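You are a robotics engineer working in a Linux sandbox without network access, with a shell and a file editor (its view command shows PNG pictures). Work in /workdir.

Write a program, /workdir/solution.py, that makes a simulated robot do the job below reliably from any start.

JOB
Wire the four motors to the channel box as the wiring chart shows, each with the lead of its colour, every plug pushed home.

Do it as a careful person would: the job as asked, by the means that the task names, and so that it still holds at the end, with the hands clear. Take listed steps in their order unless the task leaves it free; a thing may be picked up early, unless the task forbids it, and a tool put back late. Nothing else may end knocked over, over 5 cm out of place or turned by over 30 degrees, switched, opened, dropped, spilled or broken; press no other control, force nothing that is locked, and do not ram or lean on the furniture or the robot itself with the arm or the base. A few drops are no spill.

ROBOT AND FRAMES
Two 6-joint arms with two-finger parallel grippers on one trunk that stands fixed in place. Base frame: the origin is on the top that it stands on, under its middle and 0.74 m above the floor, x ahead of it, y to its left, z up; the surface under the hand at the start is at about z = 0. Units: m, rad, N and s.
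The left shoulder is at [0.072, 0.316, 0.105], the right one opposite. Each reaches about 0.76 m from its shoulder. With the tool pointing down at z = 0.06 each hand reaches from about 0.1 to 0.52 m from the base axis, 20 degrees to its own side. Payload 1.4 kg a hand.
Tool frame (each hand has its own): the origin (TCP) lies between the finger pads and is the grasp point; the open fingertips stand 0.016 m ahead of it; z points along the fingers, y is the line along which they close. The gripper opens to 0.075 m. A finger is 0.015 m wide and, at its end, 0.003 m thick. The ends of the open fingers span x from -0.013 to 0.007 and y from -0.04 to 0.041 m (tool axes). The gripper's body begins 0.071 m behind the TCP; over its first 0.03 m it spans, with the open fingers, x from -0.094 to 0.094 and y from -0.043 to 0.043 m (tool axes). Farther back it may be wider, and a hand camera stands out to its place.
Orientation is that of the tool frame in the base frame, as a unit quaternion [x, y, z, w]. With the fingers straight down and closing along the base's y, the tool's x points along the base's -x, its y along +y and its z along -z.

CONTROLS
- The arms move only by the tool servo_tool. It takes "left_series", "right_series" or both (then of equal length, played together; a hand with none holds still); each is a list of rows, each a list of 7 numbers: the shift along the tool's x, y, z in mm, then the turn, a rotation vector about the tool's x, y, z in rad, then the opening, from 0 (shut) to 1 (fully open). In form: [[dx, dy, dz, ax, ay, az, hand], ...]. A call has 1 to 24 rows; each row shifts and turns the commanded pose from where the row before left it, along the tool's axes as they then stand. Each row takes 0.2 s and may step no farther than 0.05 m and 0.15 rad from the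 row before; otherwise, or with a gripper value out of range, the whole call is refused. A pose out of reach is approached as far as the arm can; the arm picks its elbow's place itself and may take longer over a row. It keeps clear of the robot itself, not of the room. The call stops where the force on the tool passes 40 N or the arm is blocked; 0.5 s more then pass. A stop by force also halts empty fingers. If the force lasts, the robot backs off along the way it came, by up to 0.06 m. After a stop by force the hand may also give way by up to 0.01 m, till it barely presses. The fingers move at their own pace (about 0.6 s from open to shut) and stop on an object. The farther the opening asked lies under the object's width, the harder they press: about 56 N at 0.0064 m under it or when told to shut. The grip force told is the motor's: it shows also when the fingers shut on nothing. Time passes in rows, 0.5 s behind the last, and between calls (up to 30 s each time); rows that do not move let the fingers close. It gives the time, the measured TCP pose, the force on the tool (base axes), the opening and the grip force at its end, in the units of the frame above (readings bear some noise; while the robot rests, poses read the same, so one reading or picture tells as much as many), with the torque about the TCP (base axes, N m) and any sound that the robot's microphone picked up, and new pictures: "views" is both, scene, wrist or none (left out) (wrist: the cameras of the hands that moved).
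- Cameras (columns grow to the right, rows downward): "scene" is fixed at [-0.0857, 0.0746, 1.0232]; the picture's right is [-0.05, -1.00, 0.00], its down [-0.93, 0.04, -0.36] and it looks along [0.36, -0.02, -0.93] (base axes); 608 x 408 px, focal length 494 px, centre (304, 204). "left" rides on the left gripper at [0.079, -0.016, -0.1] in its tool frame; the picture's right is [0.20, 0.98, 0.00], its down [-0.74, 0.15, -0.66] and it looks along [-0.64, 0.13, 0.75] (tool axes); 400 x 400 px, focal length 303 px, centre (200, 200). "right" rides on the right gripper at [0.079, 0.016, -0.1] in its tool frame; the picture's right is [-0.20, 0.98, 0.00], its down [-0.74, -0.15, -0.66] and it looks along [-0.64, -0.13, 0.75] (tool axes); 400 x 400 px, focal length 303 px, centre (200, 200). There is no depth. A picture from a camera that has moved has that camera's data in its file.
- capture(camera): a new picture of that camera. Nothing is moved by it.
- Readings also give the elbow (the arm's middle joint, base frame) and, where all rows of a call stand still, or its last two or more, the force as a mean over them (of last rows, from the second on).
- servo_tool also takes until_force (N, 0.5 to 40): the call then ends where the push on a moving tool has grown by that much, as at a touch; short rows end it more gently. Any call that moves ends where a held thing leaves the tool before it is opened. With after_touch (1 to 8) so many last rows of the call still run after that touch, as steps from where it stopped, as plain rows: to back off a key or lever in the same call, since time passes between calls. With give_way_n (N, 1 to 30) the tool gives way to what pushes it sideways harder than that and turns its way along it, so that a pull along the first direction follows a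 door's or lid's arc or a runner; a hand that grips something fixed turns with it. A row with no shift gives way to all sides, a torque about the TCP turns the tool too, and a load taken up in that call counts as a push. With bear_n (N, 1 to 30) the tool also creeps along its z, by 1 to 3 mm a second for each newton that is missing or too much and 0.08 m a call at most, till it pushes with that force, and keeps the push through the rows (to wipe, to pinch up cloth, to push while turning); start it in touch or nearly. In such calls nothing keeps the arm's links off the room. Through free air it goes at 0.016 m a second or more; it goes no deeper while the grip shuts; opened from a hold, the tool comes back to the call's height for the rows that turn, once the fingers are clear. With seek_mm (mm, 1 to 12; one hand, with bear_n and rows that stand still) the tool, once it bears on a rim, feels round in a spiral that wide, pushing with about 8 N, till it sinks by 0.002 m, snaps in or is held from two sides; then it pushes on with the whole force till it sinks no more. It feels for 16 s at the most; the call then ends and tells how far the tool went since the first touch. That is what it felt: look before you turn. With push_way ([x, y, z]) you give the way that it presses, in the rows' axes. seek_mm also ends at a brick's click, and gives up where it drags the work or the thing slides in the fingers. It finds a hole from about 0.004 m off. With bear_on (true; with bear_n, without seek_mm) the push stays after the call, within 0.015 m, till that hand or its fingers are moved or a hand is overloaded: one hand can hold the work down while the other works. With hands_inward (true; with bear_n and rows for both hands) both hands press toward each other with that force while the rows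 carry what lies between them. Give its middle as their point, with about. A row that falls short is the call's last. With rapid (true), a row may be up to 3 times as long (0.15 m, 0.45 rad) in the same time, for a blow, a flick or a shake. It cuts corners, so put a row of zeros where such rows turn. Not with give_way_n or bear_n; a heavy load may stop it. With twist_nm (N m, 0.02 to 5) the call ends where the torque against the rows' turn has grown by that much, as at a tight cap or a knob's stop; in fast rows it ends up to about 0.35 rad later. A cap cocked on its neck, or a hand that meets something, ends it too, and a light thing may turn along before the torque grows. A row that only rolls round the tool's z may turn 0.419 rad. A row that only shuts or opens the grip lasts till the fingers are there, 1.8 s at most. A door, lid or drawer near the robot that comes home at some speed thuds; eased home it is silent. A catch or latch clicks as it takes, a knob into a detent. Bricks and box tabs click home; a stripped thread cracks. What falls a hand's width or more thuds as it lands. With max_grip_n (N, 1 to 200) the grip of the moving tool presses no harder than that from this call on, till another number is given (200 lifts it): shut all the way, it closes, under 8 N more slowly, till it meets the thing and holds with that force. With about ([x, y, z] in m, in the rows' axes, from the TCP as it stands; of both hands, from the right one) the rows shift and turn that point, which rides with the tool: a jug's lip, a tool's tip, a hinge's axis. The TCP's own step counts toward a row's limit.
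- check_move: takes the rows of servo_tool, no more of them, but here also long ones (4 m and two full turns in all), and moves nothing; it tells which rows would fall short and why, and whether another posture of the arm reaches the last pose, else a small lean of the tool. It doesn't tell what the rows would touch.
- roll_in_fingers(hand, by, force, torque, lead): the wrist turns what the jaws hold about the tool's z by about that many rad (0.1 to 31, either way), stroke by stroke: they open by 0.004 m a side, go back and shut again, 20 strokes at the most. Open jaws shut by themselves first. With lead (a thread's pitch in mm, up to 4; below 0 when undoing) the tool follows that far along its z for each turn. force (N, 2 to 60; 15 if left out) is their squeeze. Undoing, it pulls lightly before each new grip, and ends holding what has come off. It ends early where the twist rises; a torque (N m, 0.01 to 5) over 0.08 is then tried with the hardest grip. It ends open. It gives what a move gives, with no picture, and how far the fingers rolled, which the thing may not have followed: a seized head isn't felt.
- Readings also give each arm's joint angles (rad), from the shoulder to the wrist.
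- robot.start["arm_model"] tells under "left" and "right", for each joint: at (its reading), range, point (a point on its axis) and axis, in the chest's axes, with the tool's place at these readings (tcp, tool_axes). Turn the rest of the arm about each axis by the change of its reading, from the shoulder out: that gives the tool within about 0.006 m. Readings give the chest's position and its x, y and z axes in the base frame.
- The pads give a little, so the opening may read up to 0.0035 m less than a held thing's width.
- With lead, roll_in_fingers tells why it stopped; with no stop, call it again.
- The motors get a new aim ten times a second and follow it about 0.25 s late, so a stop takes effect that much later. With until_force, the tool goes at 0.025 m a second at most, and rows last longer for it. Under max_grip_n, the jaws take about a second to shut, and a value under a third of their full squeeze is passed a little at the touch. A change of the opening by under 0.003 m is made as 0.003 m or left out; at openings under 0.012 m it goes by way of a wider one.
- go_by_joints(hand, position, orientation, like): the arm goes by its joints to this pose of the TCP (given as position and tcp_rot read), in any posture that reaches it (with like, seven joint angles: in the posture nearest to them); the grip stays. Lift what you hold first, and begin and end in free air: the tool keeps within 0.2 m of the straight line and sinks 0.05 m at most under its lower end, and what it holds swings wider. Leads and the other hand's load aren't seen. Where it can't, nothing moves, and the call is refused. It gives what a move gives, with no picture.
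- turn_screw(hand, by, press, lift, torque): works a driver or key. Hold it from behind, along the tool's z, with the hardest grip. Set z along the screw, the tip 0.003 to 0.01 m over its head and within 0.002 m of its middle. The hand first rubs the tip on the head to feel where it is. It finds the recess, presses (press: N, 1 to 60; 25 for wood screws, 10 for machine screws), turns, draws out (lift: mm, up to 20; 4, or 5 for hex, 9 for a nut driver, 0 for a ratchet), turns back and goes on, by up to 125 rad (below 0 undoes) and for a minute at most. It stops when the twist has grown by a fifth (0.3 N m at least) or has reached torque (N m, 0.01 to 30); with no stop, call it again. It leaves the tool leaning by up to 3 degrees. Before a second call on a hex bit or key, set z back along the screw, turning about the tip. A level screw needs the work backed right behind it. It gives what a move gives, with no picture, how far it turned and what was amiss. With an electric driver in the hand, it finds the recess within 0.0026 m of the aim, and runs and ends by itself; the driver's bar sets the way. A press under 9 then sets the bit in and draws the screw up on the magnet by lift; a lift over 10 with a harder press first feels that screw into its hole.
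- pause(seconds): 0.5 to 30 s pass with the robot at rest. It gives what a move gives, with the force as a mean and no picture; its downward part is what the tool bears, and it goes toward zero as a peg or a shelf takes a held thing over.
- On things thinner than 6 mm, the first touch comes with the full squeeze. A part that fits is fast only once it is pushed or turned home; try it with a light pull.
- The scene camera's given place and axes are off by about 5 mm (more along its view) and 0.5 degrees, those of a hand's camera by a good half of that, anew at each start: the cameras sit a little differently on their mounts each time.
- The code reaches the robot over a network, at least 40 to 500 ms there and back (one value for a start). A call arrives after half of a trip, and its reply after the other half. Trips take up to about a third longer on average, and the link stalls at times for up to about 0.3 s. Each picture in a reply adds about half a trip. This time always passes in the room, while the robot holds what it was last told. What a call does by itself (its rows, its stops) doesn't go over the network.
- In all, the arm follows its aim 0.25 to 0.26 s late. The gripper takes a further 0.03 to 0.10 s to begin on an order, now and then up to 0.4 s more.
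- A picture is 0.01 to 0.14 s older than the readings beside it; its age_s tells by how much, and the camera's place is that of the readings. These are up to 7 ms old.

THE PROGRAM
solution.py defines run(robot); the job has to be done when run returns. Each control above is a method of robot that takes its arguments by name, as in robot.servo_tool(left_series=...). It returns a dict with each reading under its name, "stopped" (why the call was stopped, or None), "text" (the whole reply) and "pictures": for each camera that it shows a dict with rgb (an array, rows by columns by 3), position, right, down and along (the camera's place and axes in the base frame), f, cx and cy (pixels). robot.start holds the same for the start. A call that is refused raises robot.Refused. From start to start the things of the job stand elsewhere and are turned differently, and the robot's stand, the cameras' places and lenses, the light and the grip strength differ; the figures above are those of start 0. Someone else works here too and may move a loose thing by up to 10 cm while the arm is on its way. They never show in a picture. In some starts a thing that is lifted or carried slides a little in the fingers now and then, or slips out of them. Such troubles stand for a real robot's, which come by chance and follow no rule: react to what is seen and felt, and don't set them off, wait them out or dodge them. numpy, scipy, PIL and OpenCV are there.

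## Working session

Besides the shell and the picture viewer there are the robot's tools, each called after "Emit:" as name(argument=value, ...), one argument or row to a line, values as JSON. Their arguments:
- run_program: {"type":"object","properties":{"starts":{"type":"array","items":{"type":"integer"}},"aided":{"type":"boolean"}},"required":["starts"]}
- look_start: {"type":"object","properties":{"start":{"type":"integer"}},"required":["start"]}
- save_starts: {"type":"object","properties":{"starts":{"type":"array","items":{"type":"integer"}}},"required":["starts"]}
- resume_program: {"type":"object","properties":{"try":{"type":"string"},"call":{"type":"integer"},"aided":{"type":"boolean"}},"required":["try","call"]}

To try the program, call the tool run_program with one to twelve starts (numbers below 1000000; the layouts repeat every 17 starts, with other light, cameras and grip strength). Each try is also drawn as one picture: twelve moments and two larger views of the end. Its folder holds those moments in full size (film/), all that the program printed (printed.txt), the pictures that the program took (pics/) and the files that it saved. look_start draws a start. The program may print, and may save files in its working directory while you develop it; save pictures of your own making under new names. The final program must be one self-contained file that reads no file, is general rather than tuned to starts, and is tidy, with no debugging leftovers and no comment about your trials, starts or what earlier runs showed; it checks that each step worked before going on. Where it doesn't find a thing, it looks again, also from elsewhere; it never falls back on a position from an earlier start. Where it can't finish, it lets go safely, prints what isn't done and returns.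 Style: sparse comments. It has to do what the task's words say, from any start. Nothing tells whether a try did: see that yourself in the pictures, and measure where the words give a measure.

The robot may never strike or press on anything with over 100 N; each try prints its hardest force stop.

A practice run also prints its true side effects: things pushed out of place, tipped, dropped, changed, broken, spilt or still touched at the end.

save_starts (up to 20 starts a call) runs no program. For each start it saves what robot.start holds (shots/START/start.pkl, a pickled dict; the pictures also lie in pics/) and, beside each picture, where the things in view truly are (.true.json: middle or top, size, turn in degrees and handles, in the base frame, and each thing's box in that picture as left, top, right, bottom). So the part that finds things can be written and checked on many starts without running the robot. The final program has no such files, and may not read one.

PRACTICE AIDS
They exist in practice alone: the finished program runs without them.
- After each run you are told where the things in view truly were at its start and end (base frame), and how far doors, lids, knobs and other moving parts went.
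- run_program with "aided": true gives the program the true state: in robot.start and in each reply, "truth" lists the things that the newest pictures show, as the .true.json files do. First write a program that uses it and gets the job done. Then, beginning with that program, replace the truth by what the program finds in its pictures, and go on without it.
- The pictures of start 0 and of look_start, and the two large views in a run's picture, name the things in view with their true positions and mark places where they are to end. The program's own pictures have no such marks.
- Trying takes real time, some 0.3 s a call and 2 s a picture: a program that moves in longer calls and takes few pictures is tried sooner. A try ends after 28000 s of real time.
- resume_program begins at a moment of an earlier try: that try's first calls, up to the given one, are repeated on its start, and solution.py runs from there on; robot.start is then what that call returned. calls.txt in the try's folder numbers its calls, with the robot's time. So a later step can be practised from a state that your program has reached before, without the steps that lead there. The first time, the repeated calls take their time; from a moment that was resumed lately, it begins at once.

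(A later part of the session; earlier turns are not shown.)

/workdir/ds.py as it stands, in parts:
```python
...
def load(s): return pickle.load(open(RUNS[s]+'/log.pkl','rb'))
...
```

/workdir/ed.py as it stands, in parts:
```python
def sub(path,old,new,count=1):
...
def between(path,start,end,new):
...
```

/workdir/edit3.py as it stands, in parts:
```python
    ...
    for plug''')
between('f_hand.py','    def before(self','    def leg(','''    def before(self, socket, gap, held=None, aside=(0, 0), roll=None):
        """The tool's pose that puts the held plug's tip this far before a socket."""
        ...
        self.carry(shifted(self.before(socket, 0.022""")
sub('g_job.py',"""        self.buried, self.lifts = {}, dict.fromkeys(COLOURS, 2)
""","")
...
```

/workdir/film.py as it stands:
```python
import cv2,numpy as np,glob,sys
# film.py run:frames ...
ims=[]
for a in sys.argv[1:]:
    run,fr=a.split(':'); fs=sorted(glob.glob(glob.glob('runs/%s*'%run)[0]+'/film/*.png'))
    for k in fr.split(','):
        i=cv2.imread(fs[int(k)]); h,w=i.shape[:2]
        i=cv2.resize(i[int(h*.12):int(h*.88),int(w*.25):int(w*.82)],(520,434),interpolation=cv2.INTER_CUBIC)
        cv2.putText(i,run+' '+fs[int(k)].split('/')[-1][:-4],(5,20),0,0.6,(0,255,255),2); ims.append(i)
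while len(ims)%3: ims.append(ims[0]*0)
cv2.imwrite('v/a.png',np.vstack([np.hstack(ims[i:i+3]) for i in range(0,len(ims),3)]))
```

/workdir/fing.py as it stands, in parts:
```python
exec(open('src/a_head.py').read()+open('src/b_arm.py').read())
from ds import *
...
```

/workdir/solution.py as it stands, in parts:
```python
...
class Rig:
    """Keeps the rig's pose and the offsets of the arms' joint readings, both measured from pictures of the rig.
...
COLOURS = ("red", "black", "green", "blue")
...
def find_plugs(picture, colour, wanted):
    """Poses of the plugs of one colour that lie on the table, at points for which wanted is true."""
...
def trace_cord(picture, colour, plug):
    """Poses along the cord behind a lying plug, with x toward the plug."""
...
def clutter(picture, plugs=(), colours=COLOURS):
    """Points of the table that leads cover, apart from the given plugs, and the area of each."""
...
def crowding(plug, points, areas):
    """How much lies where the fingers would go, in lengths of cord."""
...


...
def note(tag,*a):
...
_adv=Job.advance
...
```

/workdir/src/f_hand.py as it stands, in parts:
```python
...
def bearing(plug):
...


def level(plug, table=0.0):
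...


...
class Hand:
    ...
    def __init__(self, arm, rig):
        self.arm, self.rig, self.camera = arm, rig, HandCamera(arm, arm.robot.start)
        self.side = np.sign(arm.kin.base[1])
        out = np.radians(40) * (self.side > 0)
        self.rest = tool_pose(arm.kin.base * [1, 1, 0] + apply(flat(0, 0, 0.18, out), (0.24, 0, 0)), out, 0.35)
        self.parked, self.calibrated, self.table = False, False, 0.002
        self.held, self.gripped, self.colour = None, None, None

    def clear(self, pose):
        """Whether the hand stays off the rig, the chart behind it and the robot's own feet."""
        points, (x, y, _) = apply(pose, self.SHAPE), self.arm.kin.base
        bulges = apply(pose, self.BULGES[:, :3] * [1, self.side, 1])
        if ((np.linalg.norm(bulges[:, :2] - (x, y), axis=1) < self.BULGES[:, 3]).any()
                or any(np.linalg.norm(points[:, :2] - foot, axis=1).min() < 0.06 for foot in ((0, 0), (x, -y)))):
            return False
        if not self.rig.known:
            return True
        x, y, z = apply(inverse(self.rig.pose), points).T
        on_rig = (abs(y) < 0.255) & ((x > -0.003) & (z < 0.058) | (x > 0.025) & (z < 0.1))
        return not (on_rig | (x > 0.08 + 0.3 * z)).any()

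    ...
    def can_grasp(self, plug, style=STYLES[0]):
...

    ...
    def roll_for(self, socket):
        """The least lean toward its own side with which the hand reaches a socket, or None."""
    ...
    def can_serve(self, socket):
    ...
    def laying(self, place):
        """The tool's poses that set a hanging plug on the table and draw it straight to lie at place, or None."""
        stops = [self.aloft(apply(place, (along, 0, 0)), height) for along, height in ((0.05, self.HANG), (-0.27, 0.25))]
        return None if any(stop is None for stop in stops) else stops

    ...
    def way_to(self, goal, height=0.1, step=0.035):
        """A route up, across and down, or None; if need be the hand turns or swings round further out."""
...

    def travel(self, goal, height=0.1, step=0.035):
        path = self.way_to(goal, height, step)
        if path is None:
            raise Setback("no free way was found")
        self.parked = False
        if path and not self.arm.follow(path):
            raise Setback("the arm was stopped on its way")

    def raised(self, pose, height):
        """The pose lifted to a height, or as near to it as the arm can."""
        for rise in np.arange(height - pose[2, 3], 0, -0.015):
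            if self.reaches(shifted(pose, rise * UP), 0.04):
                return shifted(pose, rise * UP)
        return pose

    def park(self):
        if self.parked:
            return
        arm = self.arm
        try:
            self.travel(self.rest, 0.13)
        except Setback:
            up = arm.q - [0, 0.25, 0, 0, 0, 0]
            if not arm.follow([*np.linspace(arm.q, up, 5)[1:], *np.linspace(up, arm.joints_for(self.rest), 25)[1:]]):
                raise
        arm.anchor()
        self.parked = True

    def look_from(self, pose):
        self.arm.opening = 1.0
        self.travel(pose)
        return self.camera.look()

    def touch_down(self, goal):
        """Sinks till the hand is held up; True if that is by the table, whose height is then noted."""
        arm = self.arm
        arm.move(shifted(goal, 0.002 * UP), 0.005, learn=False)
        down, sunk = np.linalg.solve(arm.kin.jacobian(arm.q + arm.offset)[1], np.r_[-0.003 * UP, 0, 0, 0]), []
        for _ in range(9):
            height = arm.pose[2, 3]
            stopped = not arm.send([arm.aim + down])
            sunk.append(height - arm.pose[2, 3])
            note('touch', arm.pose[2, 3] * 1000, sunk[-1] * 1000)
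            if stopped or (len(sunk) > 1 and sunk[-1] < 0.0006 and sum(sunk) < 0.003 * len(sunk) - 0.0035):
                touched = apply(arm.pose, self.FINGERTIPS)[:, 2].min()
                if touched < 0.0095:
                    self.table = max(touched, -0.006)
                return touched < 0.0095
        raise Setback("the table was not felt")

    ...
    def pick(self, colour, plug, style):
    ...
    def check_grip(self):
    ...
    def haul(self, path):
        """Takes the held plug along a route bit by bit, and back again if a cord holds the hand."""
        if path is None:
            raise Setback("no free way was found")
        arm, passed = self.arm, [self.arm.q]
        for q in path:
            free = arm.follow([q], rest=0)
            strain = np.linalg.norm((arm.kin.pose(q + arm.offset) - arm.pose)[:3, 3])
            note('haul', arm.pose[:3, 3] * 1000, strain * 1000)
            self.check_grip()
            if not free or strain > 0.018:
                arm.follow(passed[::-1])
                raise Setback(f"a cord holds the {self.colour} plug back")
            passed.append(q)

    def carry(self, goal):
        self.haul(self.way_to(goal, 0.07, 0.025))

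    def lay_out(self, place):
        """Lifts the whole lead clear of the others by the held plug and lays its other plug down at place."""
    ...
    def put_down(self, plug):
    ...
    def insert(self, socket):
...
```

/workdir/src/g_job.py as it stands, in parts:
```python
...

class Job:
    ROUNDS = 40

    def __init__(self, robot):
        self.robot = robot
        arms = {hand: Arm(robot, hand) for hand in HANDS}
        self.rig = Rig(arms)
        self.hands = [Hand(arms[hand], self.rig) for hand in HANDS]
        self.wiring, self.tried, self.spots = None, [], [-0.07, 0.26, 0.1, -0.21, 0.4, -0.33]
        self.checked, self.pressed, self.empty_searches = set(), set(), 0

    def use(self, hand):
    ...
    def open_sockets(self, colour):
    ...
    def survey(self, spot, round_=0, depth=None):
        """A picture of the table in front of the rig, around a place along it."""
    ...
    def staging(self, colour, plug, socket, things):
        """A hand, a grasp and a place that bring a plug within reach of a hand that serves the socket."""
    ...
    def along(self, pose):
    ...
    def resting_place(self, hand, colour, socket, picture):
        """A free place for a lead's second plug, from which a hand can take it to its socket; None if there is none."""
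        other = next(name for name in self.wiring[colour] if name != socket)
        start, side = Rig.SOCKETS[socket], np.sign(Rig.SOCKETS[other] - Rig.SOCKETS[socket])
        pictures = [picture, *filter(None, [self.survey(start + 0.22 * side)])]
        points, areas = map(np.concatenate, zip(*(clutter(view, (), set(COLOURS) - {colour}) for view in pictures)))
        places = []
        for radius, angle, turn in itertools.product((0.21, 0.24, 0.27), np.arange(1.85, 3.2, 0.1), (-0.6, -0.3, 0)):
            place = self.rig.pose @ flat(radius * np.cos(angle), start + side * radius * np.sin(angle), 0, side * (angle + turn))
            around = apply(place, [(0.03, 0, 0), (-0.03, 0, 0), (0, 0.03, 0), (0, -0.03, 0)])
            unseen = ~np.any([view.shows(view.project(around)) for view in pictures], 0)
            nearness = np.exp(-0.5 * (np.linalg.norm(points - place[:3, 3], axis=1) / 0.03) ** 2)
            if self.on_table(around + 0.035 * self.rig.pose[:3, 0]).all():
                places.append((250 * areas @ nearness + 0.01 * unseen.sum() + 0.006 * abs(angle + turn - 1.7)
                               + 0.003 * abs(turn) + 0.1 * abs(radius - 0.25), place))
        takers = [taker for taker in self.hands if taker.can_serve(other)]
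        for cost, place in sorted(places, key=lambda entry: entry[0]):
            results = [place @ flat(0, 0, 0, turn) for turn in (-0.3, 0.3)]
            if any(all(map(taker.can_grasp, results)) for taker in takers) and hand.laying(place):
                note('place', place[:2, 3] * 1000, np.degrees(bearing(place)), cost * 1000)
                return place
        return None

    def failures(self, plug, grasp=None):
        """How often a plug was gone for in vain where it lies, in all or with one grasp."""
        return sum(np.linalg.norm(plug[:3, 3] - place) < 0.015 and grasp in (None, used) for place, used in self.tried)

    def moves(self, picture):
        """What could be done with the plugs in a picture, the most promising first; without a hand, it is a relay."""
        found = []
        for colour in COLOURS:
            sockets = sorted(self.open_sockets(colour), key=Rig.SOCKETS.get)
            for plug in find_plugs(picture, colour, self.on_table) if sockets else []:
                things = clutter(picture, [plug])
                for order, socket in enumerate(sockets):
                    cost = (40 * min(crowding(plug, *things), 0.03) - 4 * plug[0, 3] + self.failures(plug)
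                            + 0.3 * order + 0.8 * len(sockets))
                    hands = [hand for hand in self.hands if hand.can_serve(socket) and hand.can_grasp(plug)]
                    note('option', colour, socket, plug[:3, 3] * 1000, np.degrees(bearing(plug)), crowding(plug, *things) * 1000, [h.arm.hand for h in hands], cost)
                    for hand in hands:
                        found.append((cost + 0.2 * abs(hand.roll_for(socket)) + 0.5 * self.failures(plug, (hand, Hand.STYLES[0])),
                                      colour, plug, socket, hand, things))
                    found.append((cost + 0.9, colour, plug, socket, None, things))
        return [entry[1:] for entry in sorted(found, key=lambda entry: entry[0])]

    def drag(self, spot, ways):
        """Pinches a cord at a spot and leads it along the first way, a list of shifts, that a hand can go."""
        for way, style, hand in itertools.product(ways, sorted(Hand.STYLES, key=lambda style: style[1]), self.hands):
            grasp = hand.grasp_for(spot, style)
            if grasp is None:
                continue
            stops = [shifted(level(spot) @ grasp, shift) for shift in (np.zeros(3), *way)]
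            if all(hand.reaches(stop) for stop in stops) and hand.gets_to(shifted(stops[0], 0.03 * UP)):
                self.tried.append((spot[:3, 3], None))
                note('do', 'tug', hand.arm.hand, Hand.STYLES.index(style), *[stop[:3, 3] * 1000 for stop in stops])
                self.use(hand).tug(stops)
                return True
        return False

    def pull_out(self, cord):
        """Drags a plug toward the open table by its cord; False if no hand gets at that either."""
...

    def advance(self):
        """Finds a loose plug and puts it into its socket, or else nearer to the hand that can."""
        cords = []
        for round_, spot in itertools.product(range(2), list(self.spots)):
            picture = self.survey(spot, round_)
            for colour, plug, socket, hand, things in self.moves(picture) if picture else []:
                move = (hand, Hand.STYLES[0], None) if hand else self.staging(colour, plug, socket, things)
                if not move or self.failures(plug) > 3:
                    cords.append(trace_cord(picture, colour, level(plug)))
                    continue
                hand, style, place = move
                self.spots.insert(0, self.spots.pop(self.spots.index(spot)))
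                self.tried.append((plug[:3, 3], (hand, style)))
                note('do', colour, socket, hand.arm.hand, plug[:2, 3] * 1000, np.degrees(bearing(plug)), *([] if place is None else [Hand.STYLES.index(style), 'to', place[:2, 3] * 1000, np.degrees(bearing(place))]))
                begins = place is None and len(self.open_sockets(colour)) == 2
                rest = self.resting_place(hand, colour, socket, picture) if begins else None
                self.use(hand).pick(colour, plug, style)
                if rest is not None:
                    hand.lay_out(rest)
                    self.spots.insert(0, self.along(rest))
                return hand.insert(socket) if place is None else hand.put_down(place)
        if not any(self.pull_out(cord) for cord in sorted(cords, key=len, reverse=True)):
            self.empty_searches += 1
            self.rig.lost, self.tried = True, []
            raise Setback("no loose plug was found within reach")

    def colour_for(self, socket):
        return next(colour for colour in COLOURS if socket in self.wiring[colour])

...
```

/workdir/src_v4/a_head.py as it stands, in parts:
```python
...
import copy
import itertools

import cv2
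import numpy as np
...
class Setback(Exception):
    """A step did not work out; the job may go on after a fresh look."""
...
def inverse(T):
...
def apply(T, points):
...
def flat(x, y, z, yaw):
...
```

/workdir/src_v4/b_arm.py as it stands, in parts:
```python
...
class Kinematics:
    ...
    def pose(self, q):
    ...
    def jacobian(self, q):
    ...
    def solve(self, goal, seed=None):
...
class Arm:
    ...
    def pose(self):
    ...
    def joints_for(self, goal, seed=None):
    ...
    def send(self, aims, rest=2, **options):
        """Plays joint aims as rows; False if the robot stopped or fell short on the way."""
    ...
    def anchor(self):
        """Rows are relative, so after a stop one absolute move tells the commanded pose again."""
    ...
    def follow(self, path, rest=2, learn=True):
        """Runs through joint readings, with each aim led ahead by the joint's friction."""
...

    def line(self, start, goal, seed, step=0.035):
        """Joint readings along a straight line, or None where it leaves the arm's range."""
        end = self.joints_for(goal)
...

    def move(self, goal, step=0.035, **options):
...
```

```bash
cd /workdir; grep -E "^--- (471|477|478|479) " -A3 runs/032_start21/replies.txt | grep -E "reach|position" | cut -c1-420; grep -E "^LAG (46[5-9]|47[0-9]) " runs/032_start21/replies.txt; awk '$1>=112 && $1<=210 && ($3=="line"||$3=="set"||$3=="result"|| ($3=="push" && $4>=13))' runs/032_start27/out.txt | cut -d' ' -f3- | cut -c1-50 | tr '\n' ';'
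```

```text
left_position: [0.2519, 0.4528, 0.1798]
left_position: [0.2525, 0.4511, 0.1771]
left_position: [0.2531, 0.4515, 0.1755]
left_position: [0.2532, 0.4515, 0.1756]
LAG 465 left q [0.41, -0.22, 2.01, 1.36, 1.63, 1.85] lag [1.0, 10.0, -11.0, -30.0, -18.0, 16.0]
LAG 466 left q [-0.67, -0.25, 1.82, 1.21, 1.58, 0.04] lag [-7.0, 8.0, -1.0, -42.0, -22.0, -19.0]
LAG 467 right q [1.5, 0.71, 1.18, 1.04, 2.0, 0.9] lag [7.0, 14.0, 7.0, -27.0, 15.0, 14.0]
LAG 468 right q [1.5, 0.71, 1.18, 1.04, 2.0, 0.9] lag [7.0, 14.0, 7.0, -26.0, 15.0, 14.0]
LAG 469 right q [1.49, 0.72, 1.2, 1.0, 2.01, 0.9] lag [1.0, 23.0, 28.0, -56.0, 16.0, -3.0]
LAG 470 right q [1.49, 0.72, 1.2, 1.0, 2.01, 0.9] lag [1.0, 24.0, 25.0, -53.0, 16.0, -2.0]
LAG 471 right q [1.49, 0.72, 1.21, 0.99, 2.01, 0.9] lag [0.0, 0.0, 0.0, 0.0, 0.0, 0.0]
LAG 472 right q [-0.02, -0.29, 1.97, 1.16, 1.57, -0.03] lag [-9.0, 1.0, -117.0, 74.0, -17.0, -29.0]
LAG 474 left q [0.4, -0.22, 2.0, 1.36, 1.63, 1.85] lag [7.0, 9.0, 24.0, -33.0, -18.0, 18.0]
LAG 475 left q [0.4, -0.22, 2.01, 1.36, 1.63, 1.85] lag [7.0, 11.0, 22.0, -31.0, -18.0, 16.0]
LAG 476 left q [-0.67, -0.25, 1.84, 1.2, 1.58, 0.04] lag [-9.0, 12.0, -13.0, -32.0, -18.0, -19.0]
LAG 477 right q [1.48, 0.66, 1.03, 1.22, 1.99, 0.9] lag [0.0, 0.0, 0.0, 0.0, 0.0, 0.0]
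LAG 478 right q [1.48, 0.67, 1.01, 1.25, 1.99, 0.9] lag [0.0, 0.0, 0.0, 0.0, 0.0, 0.0]
LAG 479 right q [1.48, 0.67, 1.0, 1.26, 1.99, 0.9] lag [0.0, 0.0, 0.0, 0.0, 0.0, 0.0]
line [5.1 0.7 -0.7];line [4.9 0.0 -1.4];line [4.6 -1.2 -2.7];line [4.5 0.7 0.9];line [4.7 -0.1 1.7];line [4.0 0.3 1.2];line [5.5 0.2 3.5];set [0.6 1.5 2.9];push 13 6.577 [-5.4 0.4];push 15 7.649 [-6.2 0.3];push 17 8.921 [-6.6 0.4];push 18 9.308 [-7.6 0.4];push 19 9.794 [-7.8 0.5];push 20 9.993 [-8.0 0.5];push 21 10.38 [-8.6 0.7];push 22 10.87 [-8.8 0.9];result 2 [0.000 0.000] False held [-1.6 0.2 -0.5] ;line [7.0 -1.6 -3.5];line [5.0 -0.7 -0.5];line [4.3 0.4 -1.0];line [4.5 0.9 0.2];line [4.3 0.1 0.5];set [-0.0 1.3 2.3];push 13 5.999 [-4.6 0.4];push 15 7.174 [-5.3 0.6];push 17 8.037 [-6.1 0.7];push 18 8.526 [-6.4 0.7];push 19 8.916 [-6.8 0.7];push 20 9.405 [-7.1 0.8];push 21 10.18 [-7.5 0.9];push 22 10.57 [-7.9 0.9];result 2 [0.000 0.000] False held [-1.7 0.1 -0.5] ;line [7.7 -0.9 -4.2];line [5.1 0.3 -0.1];set [1.2 2.5 3.9];push 13 6.496 [-5.1 0.1];result 2 [0.0 1.5] False held [-1.9 0.1 -0.5] [0.0;line [5.6 -0.5 -3.2];line [6.0 -0.7 -0.9];line [5.2 -1.2 0.1];line [3.6 1.1 0.5];line [5.0 -0.3 0.0];set [-0.2 0.0 -1.8];push 13 10.8 [-4.5 0.3];push 15 12.36 [-5.4 0.4];push 17 17.16 [-6.0 0.4];result 2 [0.0 -1.5] True err red right [0.054 0.36;
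```

```bash
cd /workdir; grep -m4 "out of reach" runs/032_start21/replies.txt | cut -c1-400; for c in 470 472 477 478; do grep -A22 -E "^--- $c " runs/032_start21/replies.txt | grep -E "right_(position|tcp|elbow)|left_elbow" | tr '\n' ' '; echo; done; grep -h "out of reach" runs/0[12]*/replies.txt | sed 's/row [0-9]*//g' | cut -c1-200 | sort | uniq -c | sort -rn | head; python - <<'F'
import glob,numpy as np
g=[]
for d in glob.glob('/workdir/runs/032*'):
    H=[(int(l.split()[0]),float(l.split()[-1])) for l in open(d+'/out.txt') if ' haul ' in l]
    for i in range(2,len(H)):
        if H[i][0]-H[i-2][0]==2: g.append(H[i][1]-min(H[i-1][1],H[i-2][1]))
print(np.sort(g)[-8:],len(g))
F
python film.py 032_start21:9,10,11
```

```text
right hand out of reach, approached as far as the arm can: row 4 (row 4: the arm would meet the robot's body; short by 0.004 m and 0.0 rad)
right hand out of reach, approached as far as the arm can: row 19 (row 19: the arm would meet the other arm; short by 0.004 m and 0.0 rad)
right hand out of reach, approached as far as the arm can: row 2 (row 2: the arm would meet the other arm; short by 0.027 m and 0.052 rad)
right hand out of reach, approached as far as the arm can: row 1 (row 1: the arm would meet the other arm; short by 0.008 m and 0.017 rad)
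left_elbow: [0.026, 0.2729, 0.3609] right_position: [0.1396, 0.1667, 0.0385] right_tcp_rot: [-0.257, 0.935, 0.023, 0.244] right_elbow: [0.0761, -0.107, 0.304] 
left_elbow: [0.0271, 0.2729, 0.3608] right_position: [0.2829, -0.3061, 0.1473] right_tcp_rot: [0.0, 0.989, -0.002, 0.148] right_elbow: [0.005, -0.2989, 0.358] 
left_elbow: [0.025, 0.2721, 0.361] right_position: [0.136, 0.1557, 0.1062] right_tcp_rot: [-0.258, 0.937, 0.029, 0.235] right_elbow: [0.0761, -0.119, 0.3139] 
left_elbow: [0.026, 0.273, 0.3612] right_position: [0.137, 0.1533, 0.1079] right_tcp_rot: [-0.257, 0.937, 0.021, 0.234] right_elbow: [0.076, -0.1168, 0.312] 
     11 left hand out of reach, approached as far as the arm can:  (: the arm would meet the robot's body; short by 0.021 m and 0.0 rad)
      9 left hand out of reach, approached as far as the arm can:  (: the arm would meet the robot's body; short by 0.022 m and 0.0 rad)
      7 left hand out of reach, approached as far as the arm can:  (: the arm would meet the robot's body; short by 0.004 m and 0.0 rad)
      3 left hand out of reach, approached as far as the arm can:  (: the arm would meet the robot's body; short by 0.005 m and 0.0 rad)
      2 right hand out of reach, approached as far as the arm can:  (: the arm would meet the robot's body; short by 0.005 m and 0.017 rad)
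      2 left hand out of reach, approached as far as the arm can:  (: the arm would meet the robot's body; short by 0.02 m and 0.0 rad)
      1 right hand out of reach, approached as far as the arm can:  (: the arm would meet the robot's body; short by 0.005 m and 0.0 rad)
      1 right hand out of reach, approached as far as the arm can:  (: the arm can't take that pose from this posture; short by 0.019 m and 0.017 rad)
      1 right hand out of reach, approached as far as the arm can:  (: the arm can't take that pose from this posture; short by 0.006 m and 0.052 rad)
      1 right hand out of reach, approached as far as the arm can:  (: the arm can't take that pose from this posture; short by 0.0 m and 0.052 rad)
[ 6.824  7.256  8.332  9.089  9.464  9.486 10.104 10.276] 746
```

View /workdir/v/a.png

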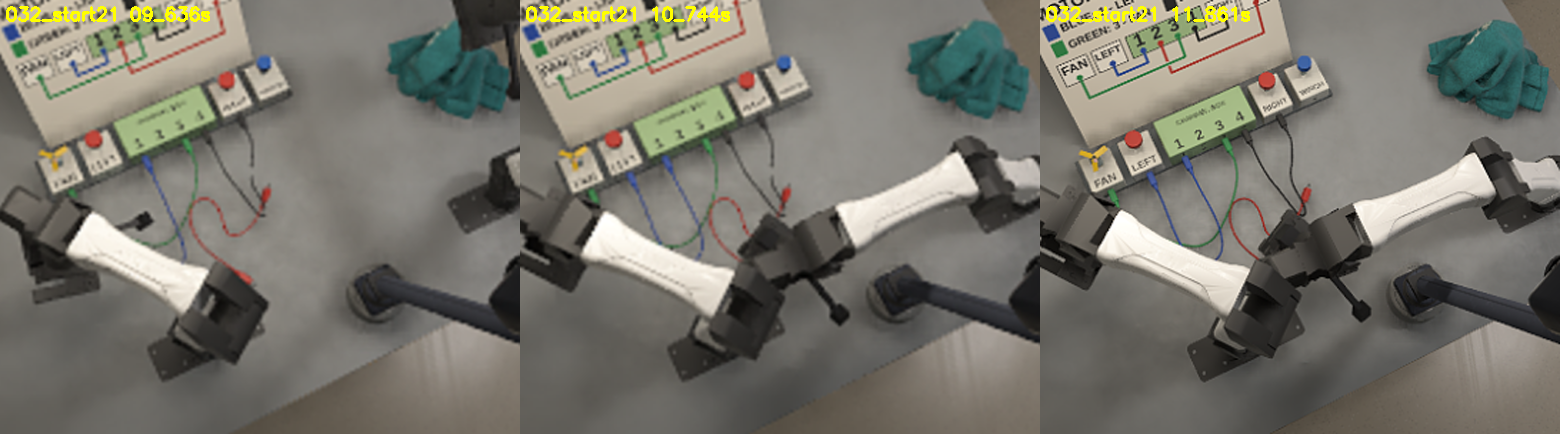

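```bash
cd /workdir; cat > edit4.py <<'F'
from ed import *
sub('b_arm.py','''    def line(self, start''','''    def load(self, q):
        """The force on the tool that would explain how far the arm is from the joint readings it was sent to."""
        J = self.kin.jacobian(self.q + self.offset)[1][:3] / (self.STIFFNESS * self.FRICTION)
        return np.linalg.solve(J @ J.T + 0.01 * np.eye(3), J @ ((self.q - q) / self.FRICTION))

    def line(self, start''')
sub('f_hand.py',"""                or any(np.linalg.norm(points[:, :2] - foot, axis=1).min() < 0.06 for foot in ((0, 0), (x, -y)))):""",
"""                or np.linalg.norm(points[:, :2], axis=1).min() < 0.06
                or np.linalg.norm(points[:, :2] - (x, -y), axis=1).min() < 0.135):""")
sub('f_hand.py',"apply(flat(0, 0, 0.18, out), (0.24, 0, 0))","apply(flat(0, 0, 0.18, out), (0.27, 0, 0))")
sub('f_hand.py',"((0.05, self.HANG), (-0.27, 0.25))","((0.08, self.HANG), (-0.22, 0.25))")
between('f_hand.py','    def travel(self','    def raised','''    def travel(self, goal, height=0.1, step=0.035):
        arm, start, path = self.arm, self.arm.q, self.way_to(goal, height, step)
        if path is None:
            raise Setback("no free way was found")
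        self.parked = False
        if path and not arm.follow(path):
            reached = np.linalg.norm(np.array(path) - arm.q, axis=1).argmin()
            arm.follow([start, *path[:reached]][::-1])
            raise Setback("the arm was stopped on its way")

''')
between('f_hand.py','    def park(self','    def look_from','''    def park(self):
        if self.parked:
            return
        arm = self.arm
        try:
            self.travel(self.rest, 0.13)
        except Setback:
            rest = arm.joints_for(self.rest)
            for turn in (0, 0.15, 0.3):
                up = arm.q + [turn * np.sign(rest[0] - arm.q[0]), -0.25, 0, 0, 0, 0]
                if arm.follow([*np.linspace(arm.q, up, 5)[1:], *np.linspace(up, rest, 25)[1:]]):
                    break
            else:
                raise
        arm.anchor()
        self.parked = True

''')
sub('f_hand.py',"""                touched = apply(arm.pose, self.FINGERTIPS)[:, 2].min()
""","""                touched = apply(arm.pose, self.FINGERTIPS)[:, 2].min()
                arm.send([arm.aim - down * (not stopped)], rest=0)
""")
between('f_hand.py','        arm, passed = self.arm','    def carry','''        arm, passed, loads = self.arm, [self.arm.q], []
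        for q in path:
            free = arm.follow([q], rest=0)
            loads.append(arm.load(q))
            note('haul', arm.pose[:3, 3] * 1000, np.linalg.norm((arm.kin.pose(q + arm.offset) - arm.pose)[:3, 3]) * 1000, loads[-1], arm.reply[arm.hand + '_force'], (arm.q - q) * 1000)
            self.check_grip()
            if not free or np.linalg.norm(loads[-1]) > 11:
                arm.follow(passed[::-1])
                raise Setback(f"a cord holds the {self.colour} plug back")
            passed.append(q)

''')
sub('g_job.py',"np.arange(1.85, 3.2, 0.1), (-0.6, -0.3, 0))","np.arange(1.85, 3.2, 0.1), (-0.9, -0.6, -0.3, 0))")
between('g_job.py','        takers = [taker for taker','    def failures','''        takers = [(taker, abs(taker.roll_for(other))) for taker in self.hands if taker.can_serve(other)]
        choices = [(cost + 0.03 * roll, place, taker) for cost, place in places for taker, roll in takers]
        for cost, place, taker in sorted(choices, key=lambda choice: choice[0]):
            if all(taker.can_grasp(place @ flat(-0.02, 0, 0, side * turn)) for turn in (-0.5, 0.1)) and hand.laying(place):
                note('place', place[:2, 3] * 1000, np.degrees(bearing(place)), taker.arm.hand, cost * 1000)
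                return place
        return None

''')
between('g_job.py','    def moves(self','    def drag','''    def out_of_turn(self, colour):
        """A lead that is begun is finished first, unless its loop would cover a lead that is to span it."""
        def due(colour):
            low, high = sorted(Rig.SOCKETS[name] for name in self.wiring[colour])
            spanning = (other for other in COLOURS if min(ends := [Rig.SOCKETS[name] for name in self.wiring[other]]) < low and max(ends) > high)
            return not any(map(self.open_sockets, spanning))

        begun = [other for other in COLOURS if len(self.open_sockets(other)) == 1 and due(other)]
        if len(self.open_sockets(colour)) == 1:
            return 0.0 if due(colour) else 1.5
        return 0.8 * bool(begun) + 0.2 * (not due(colour))

    def moves(self, picture):
        """What could be done with the plugs in a picture; a move without a hand is a relay."""
        found = []
        for colour in COLOURS:
            sockets = sorted(self.open_sockets(colour), key=Rig.SOCKETS.get)
            for plug in find_plugs(picture, colour, self.on_table) if sockets else []:
                things = clutter(picture, [plug])
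                trouble = 40 * min(crowding(plug, *things), 0.03) + self.failures(plug) + self.out_of_turn(colour)
                depth = -apply(inverse(self.rig.pose), plug[:3, 3])[0]
                for order, socket in enumerate(sockets):
                    hands = [hand for hand in self.hands if hand.can_serve(socket) and hand.can_grasp(plug)]
                    note('option', colour, socket, plug[:3, 3] * 1000, np.degrees(bearing(plug)), crowding(plug, *things) * 1000, [h.arm.hand for h in hands], trouble)
                    for hand in hands:
                        extra = 0.3 * order + 0.5 * self.failures(plug, (hand, Hand.STYLES[0]))
                        found.append(Move(trouble + extra + depth + 0.2 * abs(hand.roll_for(socket)), colour, plug, socket, hand, picture))
                    found.append(Move(trouble + depth + 1.2, colour, plug, socket, None, picture))
        return found

''')
between('g_job.py','    def advance(self','    def colour_for','''    def make(self, move):
        """Puts a plug into its socket, or else nearer to the hand that can; False if no hand gets at it."""
        _, colour, plug, socket, hand, picture = move
        style, place = Hand.STYLES[0], None
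        if hand is None:
            hand, style, place = self.staging(colour, plug, socket, clutter(picture, [plug])) or (None,) * 3
        if hand is None:
            return False
        self.tried.append((plug[:3, 3], (hand, style)))
        self.expected = self.along(plug if place is None else place)
        note('do', colour, socket, hand.arm.hand, plug[:2, 3] * 1000, np.degrees(bearing(plug)), move.cost, *([] if place is None else [Hand.STYLES.index(style), 'to', place[:2, 3] * 1000, np.degrees(bearing(place))]))
        begins = place is None and len(self.open_sockets(colour)) == 2
        rest = self.resting_place(hand, colour, socket, picture) if begins else None
        self.use(hand).pick(colour, plug, style)
        if rest is not None:
            hand.lay_out(rest)
            self.expected = self.along(rest)
        if place is None:
            hand.insert(socket)
            self.expected = self.expected if begins else None
        else:
            hand.put_down(place)
        return True

    def advance(self):
        """Looks along the table till an easy move shows, or everywhere, and makes the best move found."""
        wanted = [Rig.SOCKETS[name] for colour in COLOURS for name in self.open_sockets(colour)]
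        spots = sorted(self.SPOTS, key=lambda spot: not any(0 < spot * y for y in wanted))
        if self.expected is not None:
            spots.insert(0, self.expected - 0.03)
        moves = []
        for round_ in range(2):
            for picture in filter(None, (self.survey(spot, round_) for spot in spots)):
                moves = sorted(moves + self.moves(picture), key=lambda move: move.cost)
                if moves and moves[0].cost < 0.65:
                    break
            if any(self.make(move) for move in moves if self.failures(move.plug) < 3):
                return
        cords = [trace_cord(move.picture, move.colour, level(move.plug)) for move in moves if move.hand is None]
        if not any(self.pull_out(cord) for cord in sorted(cords, key=len, reverse=True)):
            self.empty_searches += 1
            self.rig.lost, self.tried = True, []
            raise Setback("no loose plug was found within reach")

''')
sub('g_job.py',"""class Job:
    ROUNDS = 40
""","""Move = namedtuple("Move", "cost colour plug socket hand picture")


class Job:
    ROUNDS = 40
    SPOTS = (-0.09, 0.26, 0.1, -0.23, 0.4, -0.34)
""")
sub('g_job.py',"self.wiring, self.tried, self.spots = None, [], [-0.07, 0.26, 0.1, -0.21, 0.4, -0.33]","self.wiring, self.tried, self.expected = None, [], None")
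sub('a_head.py',"import itertools\n","import itertools\nfrom collections import namedtuple\n")
sub('g_job.py',"spots = sorted(self.SPOTS, key=lambda spot: not any(0 < spot * y for y in wanted))","spots = sorted(self.SPOTS, key=lambda spot: not any(0.005 < spot * y for y in wanted))")
F
python edit4.py; sh part.sh; cat >> solution.py <<'F'
def _a(self):
    if not self.open_sockets('red') and not self.open_sockets('black'):
        self.survey(-0.12); self.empty_searches=3; return
    _adv(self)
Job.advance=_a
F
sh part.sh
```

```text
(no output)
```

Emit:
run_program(
  starts=[17,22,27,21,25,29],
  aided=true,
)

```text
start 17: the program ran to its end; ended at 449 s after 312 calls; force stops 0; side effects: none; picture: runs/033_start17/film.png
truly, at the start (base frame, m): blue lead middle [0.21, 0.286, 0.01]; blue plug middle [0.198, 0.395, 0.006], turned 18.0 degrees; blue plug middle [0.238, 0.394, 0.006], turned 6.0 degrees; red lead middle [0.278, -0.017, 0.006]; red plug middle [0.26, 0.091, 0.006], turned 23.0 degrees; red plug middle [0.3, 0.091, 0.006], turned 6.0 degrees; green lead middle [0.315, 0.312, 0.01]; green plug middle [0.275, 0.413, 0.006], turned 34.0 degrees; green plug middle [0.314, 0.423, 0.006], turned 21.0 degrees; black lead middle [0.267, -0.091, 0.009]; black plug middle [0.239, 0.016, 0.006], turned 26.0 degrees; black plug middle [0.279, 0.018, 0.006], turned 12.0 degrees; teal club t-shirt middle [0.319, -0.431, 0.032], its own corners (two of the hem, then the upper outer ends) [[0.315, -0.352, 0.001], [0.323, -0.424, 0.001], [0.221, -0.48, 0.001], [0.396, -0.376, 0.001]], the middle of its top edge [0.297, -0.515, 0.005], 20% lying open; motor test rig middle [0.441, 0.091, 0.045], turned -91.0 degrees; wiring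 chart middle [0.601, 0.108, 0.133], turned -90.0 degrees
truly, at the end (base frame, m): blue lead middle [0.21, 0.286, 0.01]; blue plug middle [0.198, 0.395, 0.006], turned 18.0 degrees; blue plug middle [0.238, 0.394, 0.006], turned 6.0 degrees; red lead middle [0.289, 0.007, 0.02]; red plug middle [0.382, 0.111, 0.028], turned 101.0 degrees; red plug middle [0.38, -0.113, 0.028], turned 65.0 degrees; green lead middle [0.315, 0.312, 0.01]; green plug middle [0.275, 0.413, 0.006], turned 34.0 degrees; green plug middle [0.314, 0.423, 0.006], turned 21.0 degrees; black lead middle [0.276, -0.008, 0.019]; black plug middle [0.384, 0.032, 0.028], turned 27.0 degrees; black plug middle [0.382, -0.038, 0.028], turned 52.0 degrees; teal club t-shirt middle [0.319, -0.431, 0.032], its own corners (two of the hem, then the upper outer ends) [[0.315, -0.352, 0.001], [0.323, -0.424, 0.001], [0.221, -0.48, 0.001], [0.396, -0.376, 0.001]], the middle of its top edge [0.297, -0.515, 0.005], 20% lying open; motor test rig middle [0.441, 0.091, 0.045], turned -91.0 degrees
Setback: a cord holds the black plug back.
Not done: no plug is in FAN, LEFT, 1, 3.

start 22: the program ran to its end; ended at 1195 s after 693 calls; force stops 0; side effects: none; picture: runs/033_start22/film.png
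truly, at the start (base frame, m): blue lead middle [0.159, 0.289, 0.01]; blue plug middle [0.148, 0.398, 0.006], turned 18.0 degrees; red lead middle [0.228, -0.039, 0.005]; red plug middle [0.209, 0.07, 0.006], turned 20.0 degrees; red plug middle [0.249, 0.07, 0.006], turned 9.0 degrees; green lead middle [0.283, 0.279, 0.01]; black lead middle [0.199, -0.123, 0.009]; black plug middle [0.136, -0.033, 0.006], turned 46.0 degrees; black plug middle [0.173, -0.016, 0.006], turned 50.0 degrees; motor test rig middle [0.388, 0.134, 0.045], turned -89.0 degrees; wiring chart middle [0.55, 0.142, 0.133], turned -90.0 degrees; teal club t-shirt middle [0.269, -0.431, 0.032], its own corners (two of the hem, then the upper outer ends) [[0.265, -0.352, 0.001], [0.273, -0.424, 0.001], [0.171, -0.48, 0.001], [0.346, -0.376, 0.001]], the middle of its top edge [0.247, -0.515, 0.005], 20% lying open
truly, at the end (base frame, m): blue lead middle [0.224, 0.228, 0.014]; blue plug middle [0.331, 0.263, 0.028], turned -89.0 degrees; blue plug middle [0.332, 0.193, 0.028], turned 41.0 degrees; red lead middle [0.241, 0.039, 0.013]; red plug middle [0.332, 0.153, 0.028], turned 83.0 degrees; red plug middle [0.335, -0.072, 0.028], turned 86.0 degrees; green lead middle [0.238, 0.224, 0.016]; green plug middle [0.33, 0.337, 0.028], turned -88.0 degrees; green plug middle [0.333, 0.113, 0.028], turned 72.0 degrees; black lead middle [0.234, 0.038, 0.019]; black plug middle [0.334, 0.003, 0.028], turned -89.0 degrees; black plug middle [0.333, 0.073, 0.028], turned 91.0 degrees; teal club t-shirt middle [0.269, -0.431, 0.032], its own corners (two of the hem, then the upper outer ends) [[0.265, -0.352, 0.001], [0.273, -0.424, 0.001], [0.171, -0.48, 0.001], [0.346, -0.376, 0.001]], the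 middle of its top edge [0.247, -0.515, 0.005], 20% lying open; motor test rig middle [0.388, 0.134, 0.045], turned -89.0 degrees; wiring chart middle [0.55, 0.142, 0.133], turned -90.0 degrees
Setback: the black plug is not where it was.
Setback: no free way was found.
Setback: the black plug is not where it was.
Setback: the black plug is not where it was.
Setback: the black plug is not where it was.
All eight plugs are home.

start 27: the program ran to its end; ended at 1769 s after 1073 calls; force stops 0; side effects: none; picture: runs/033_start27/film.png
truly, at the start (base frame, m): blue lead middle [0.225, 0.346, 0.01]; blue plug middle [0.197, 0.452, 0.006], turned 27.0 degrees; blue plug middle [0.236, 0.457, 0.006], turned 15.0 degrees; red lead middle [0.273, 0.012, 0.01]; red plug middle [0.259, 0.12, 0.006], turned 19.0 degrees; red plug middle [0.299, 0.12, 0.006], turned 9.0 degrees; green lead middle [0.308, 0.296, 0.01]; green plug middle [0.296, 0.405, 0.006], turned 18.0 degrees; green plug middle [0.336, 0.403, 0.006], turned 5.0 degrees; black lead middle [0.269, -0.068, 0.01]; black plug middle [0.238, 0.038, 0.006], turned 29.0 degrees; black plug middle [0.278, 0.043, 0.006], turned 0.0 degrees; motor test rig middle [0.439, 0.174, 0.045], turned -91.0 degrees; teal club t-shirt middle [0.319, -0.381, 0.032], its own corners (two of the hem, then the upper outer ends) [[0.315, -0.302, 0.001], [0.323, -0.374, 0.001], [0.221, -0.43, 0.001], [0.396, -0.326, 0.001]], the middle of its top edge [0.297, -0.465, 0.005], 20% lying open; wiring chart middle [0.608, 0.184, 0.133], turned -87.0 degrees
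truly, at the end (base frame, m): blue lead middle [0.278, 0.274, 0.014]; blue plug middle [0.386, 0.305, 0.028], turned -91.0 degrees; blue plug middle [0.385, 0.235, 0.028], turned 52.0 degrees; red lead middle [0.289, 0.083, 0.014]; red plug middle [0.384, 0.194, 0.028], turned -88.0 degrees; red plug middle [0.381, -0.03, 0.028], turned 64.0 degrees; green lead middle [0.292, 0.269, 0.016]; green plug middle [0.387, 0.38, 0.028], turned -90.0 degrees; green plug middle [0.384, 0.155, 0.028], turned -88.0 degrees; black lead middle [0.276, 0.081, 0.014]; black plug middle [0.383, 0.115, 0.028], turned -91.0 degrees; black plug middle [0.382, 0.045, 0.028], turned 5.0 degrees; teal club t-shirt middle [0.319, -0.381, 0.032], its own corners (two of the hem, then the upper outer ends) [[0.315, -0.302, 0.001], [0.323, -0.374, 0.001], [0.221, -0.43, 0.001], [0.396, -0.326, 0.001]], the middle of its top edge [0.297, -0.465, 0.005], 20% lying open; motor test rig middle [0.44, 0.174, 0.045], turned -91.0 degrees; wiring chart middle [0.608, 0.184, 0.133], turned -87.0 degrees
Setback: the black plug is not where it was.
Setback: the black plug is not where it was.
Setback: the black plug is not where it was.
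Setback: the fingers could not be set around the black plug.
Setback: the black plug is not where it was.
Setback: the black plug is not where it was.
Setback: the black plug is not where it was.
Setback: the black plug is not where it was.
Setback: the fingers did not close on the black plug.
Setback: the black plug is not where it was.
Setback: the black plug is not where it was.
Setback: the black plug is not where it was.
Setback: the black plug is not where it was.
Setback: the black plug is not where it was.
Setback: the fingers did not keep hold of the cord.
Setback: the black plug is not where it was.
Setback: the black plug is not where it was.
All eight plugs are home.

start 21: the program ran to its end; ended at 1085 s after 692 calls; force stops 0; side effects: none; picture: runs/033_start21/film.png
truly, at the start (base frame, m): blue lead middle [0.217, 0.401, 0.01]; blue plug middle [0.202, 0.51, 0.006], turned 20.0 degrees; blue plug middle [0.241, 0.51, 0.006], turned 8.0 degrees; red lead middle [0.32, 0.003, 0.006]; red plug middle [0.248, 0.086, 0.008], turned 34.0 degrees; red plug middle [0.279, 0.105, 0.006], turned -21.0 degrees; green lead middle [0.294, 0.376, 0.01]; green plug middle [0.283, 0.485, 0.006], turned 17.0 degrees; green plug middle [0.323, 0.483, 0.006], turned 5.0 degrees; black lead middle [0.285, 0.076, 0.005]; black plug middle [0.245, 0.179, 0.006], turned -76.0 degrees; black plug middle [0.284, 0.187, 0.006], turned -9.0 degrees; teal club t-shirt middle [0.319, -0.331, 0.032], its own corners (two of the hem, then the upper outer ends) [[0.315, -0.252, 0.001], [0.323, -0.324, 0.001], [0.221, -0.38, 0.001], [0.396, -0.276, 0.001]], the middle of its top edge [0.297, -0.415, 0.005], 20% lying open; motor test rig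 middle [0.445, 0.2, 0.045], turned -90.0 degrees; wiring chart middle [0.6, 0.2, 0.133], turned -90.0 degrees
truly, at the end (base frame, m): blue lead middle [0.283, 0.297, 0.014]; blue plug middle [0.39, 0.33, 0.028], turned -90.0 degrees; blue plug middle [0.39, 0.26, 0.028], turned -70.0 degrees; red lead middle [0.314, 0.105, 0.022]; red plug middle [0.39, -0.005, 0.028], turned -103.0 degrees; red plug middle [0.39, 0.22, 0.028], turned 92.0 degrees; green lead middle [0.298, 0.289, 0.017]; green plug middle [0.39, 0.405, 0.028], turned -89.0 degrees; green plug middle [0.39, 0.18, 0.028], turned -9.0 degrees; black lead middle [0.285, 0.092, 0.015]; black plug middle [0.39, 0.14, 0.028], turned 90.0 degrees; black plug middle [0.39, 0.07, 0.028], turned -23.0 degrees; teal club t-shirt middle [0.319, -0.331, 0.032], its own corners (two of the hem, then the upper outer ends) [[0.315, -0.252, 0.001], [0.323, -0.324, 0.001], [0.221, -0.38, 0.001], [0.396, -0.276, 0.001]], the middle of its top edge [0.297, -0.415, 0.005], 20% lying open; motor test rig middle [0.446, 0.2, 0.045], turned -90.0 degrees; wiring chart middle [0.6, 0.2, 0.133], turned -90.0 degrees
All eight plugs are home.

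start 25: the program ran to its end; ended at 983 s after 576 calls; force stops 0; side effects: none; picture: runs/033_start25/film.png
truly, at the start (base frame, m): blue lead middle [0.217, 0.401, 0.01]; blue plug middle [0.202, 0.51, 0.006], turned 20.0 degrees; blue plug middle [0.241, 0.51, 0.006], turned 8.0 degrees; red lead middle [0.274, -0.007, 0.01]; red plug middle [0.254, 0.101, 0.006], turned 23.0 degrees; red plug middle [0.294, 0.102, 0.006], turned 10.0 degrees; green lead middle [0.331, 0.401, 0.01]; green plug middle [0.287, 0.501, 0.006], turned 36.0 degrees; green plug middle [0.325, 0.511, 0.006], turned 23.0 degrees; black lead middle [0.249, 0.081, 0.009]; black plug middle [0.198, 0.179, 0.006], turned 39.0 degrees; black plug middle [0.236, 0.191, 0.006], turned 26.0 degrees; teal club t-shirt middle [0.319, -0.331, 0.032], its own corners (two of the hem, then the upper outer ends) [[0.315, -0.252, 0.001], [0.323, -0.324, 0.001], [0.221, -0.38, 0.001], [0.396, -0.276, 0.001]], the middle of its top edge [0.297, -0.415, 0.005], 20% lying open
truly, at the end (base frame, m): blue lead middle [0.271, 0.321, 0.014]; blue plug middle [0.379, 0.356, 0.028], turned -89.0 degrees; blue plug middle [0.379, 0.286, 0.028], turned 0.0 degrees; red lead middle [0.286, 0.133, 0.017]; red plug middle [0.379, 0.246, 0.028], turned -133.0 degrees; red plug middle [0.379, 0.021, 0.028], turned 7.0 degrees; green lead middle [0.285, 0.319, 0.015]; green plug middle [0.379, 0.431, 0.028], turned -89.0 degrees; green plug middle [0.379, 0.206, 0.028], turned -45.0 degrees; black lead middle [0.272, 0.126, 0.016]; black plug middle [0.379, 0.166, 0.028], turned -89.0 degrees; black plug middle [0.379, 0.096, 0.028], turned 62.0 degrees; teal club t-shirt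 middle [0.319, -0.331, 0.032], its own corners (two of the hem, then the upper outer ends) [[0.315, -0.252, 0.001], [0.323, -0.324, 0.001], [0.221, -0.38, 0.001], [0.396, -0.276, 0.001]], the middle of its top edge [0.297, -0.415, 0.005], 20% lying open; motor test rig middle [0.435, 0.226, 0.045], turned -90.0 degrees
All eight plugs are home.

start 29: the program ran to its end; ended at 697 s after 408 calls; force stops 0; side effects: none; picture: runs/033_start29/film.png
truly, at the start (base frame, m): blue lead middle [0.215, 0.259, 0.01]; blue plug middle [0.2, 0.367, 0.006], turned 20.0 degrees; blue plug middle [0.24, 0.367, 0.006], turned 8.0 degrees; red lead middle [0.303, -0.124, 0.01]; red plug middle [0.254, -0.027, 0.006], turned 39.0 degrees; red plug middle [0.292, -0.014, 0.006], turned 27.0 degrees; green lead middle [0.292, 0.307, 0.01]; green plug middle [0.276, 0.415, 0.006], turned 20.0 degrees; green plug middle [0.316, 0.415, 0.006], turned 8.0 degrees; black lead middle [0.24, -0.028, 0.01]; black plug middle [0.243, 0.081, 0.006], turned 10.0 degrees; black plug middle [0.282, 0.074, 0.006], turned -3.0 degrees; teal club t-shirt middle [0.319, -0.431, 0.032], its own corners (two of the hem, then the upper outer ends) [[0.315, -0.352, 0.001], [0.323, -0.424, 0.001], [0.221, -0.48, 0.001], [0.396, -0.376, 0.001]], the middle of its top edge [0.297, -0.515, 0.005], 20% lying open; motor test rig middle [0.445, 0.1, 0.045], turned -90.0 degrees; wiring chart middle [0.605, 0.101, 0.133], turned -91.0 degrees
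truly, at the end (base frame, m): blue lead middle [0.215, 0.259, 0.01]; blue plug middle [0.2, 0.367, 0.006], turned 20.0 degrees; blue plug middle [0.24, 0.367, 0.006], turned 8.0 degrees; red lead middle [0.299, 0.007, 0.016]; red plug middle [0.391, 0.119, 0.028], turned -89.0 degrees; red plug middle [0.393, -0.105, 0.028], turned 72.0 degrees; green lead middle [0.292, 0.307, 0.01]; green plug middle [0.276, 0.415, 0.006], turned 20.0 degrees; green plug middle [0.316, 0.415, 0.006], turned 8.0 degrees; black lead middle [0.286, -0.002, 0.018]; black plug middle [0.392, 0.04, 0.028], turned 17.0 degrees; black plug middle [0.392, -0.031, 0.028], turned -71.0 degrees; teal club t-shirt middle [0.319, -0.431, 0.032], its own corners (two of the hem, then the upper outer ends) [[0.315, -0.352, 0.001], [0.323, -0.424, 0.001], [0.221, -0.48, 0.001], [0.396, -0.376, 0.001]], the middle of its top edge [0.297, -0.515, 0.005], 20% lying open; motor test rig middle [0.447, 0.1, 0.045], turned -90.0 degrees
Not done: no plug is in FAN, LEFT, 1, 3.
```

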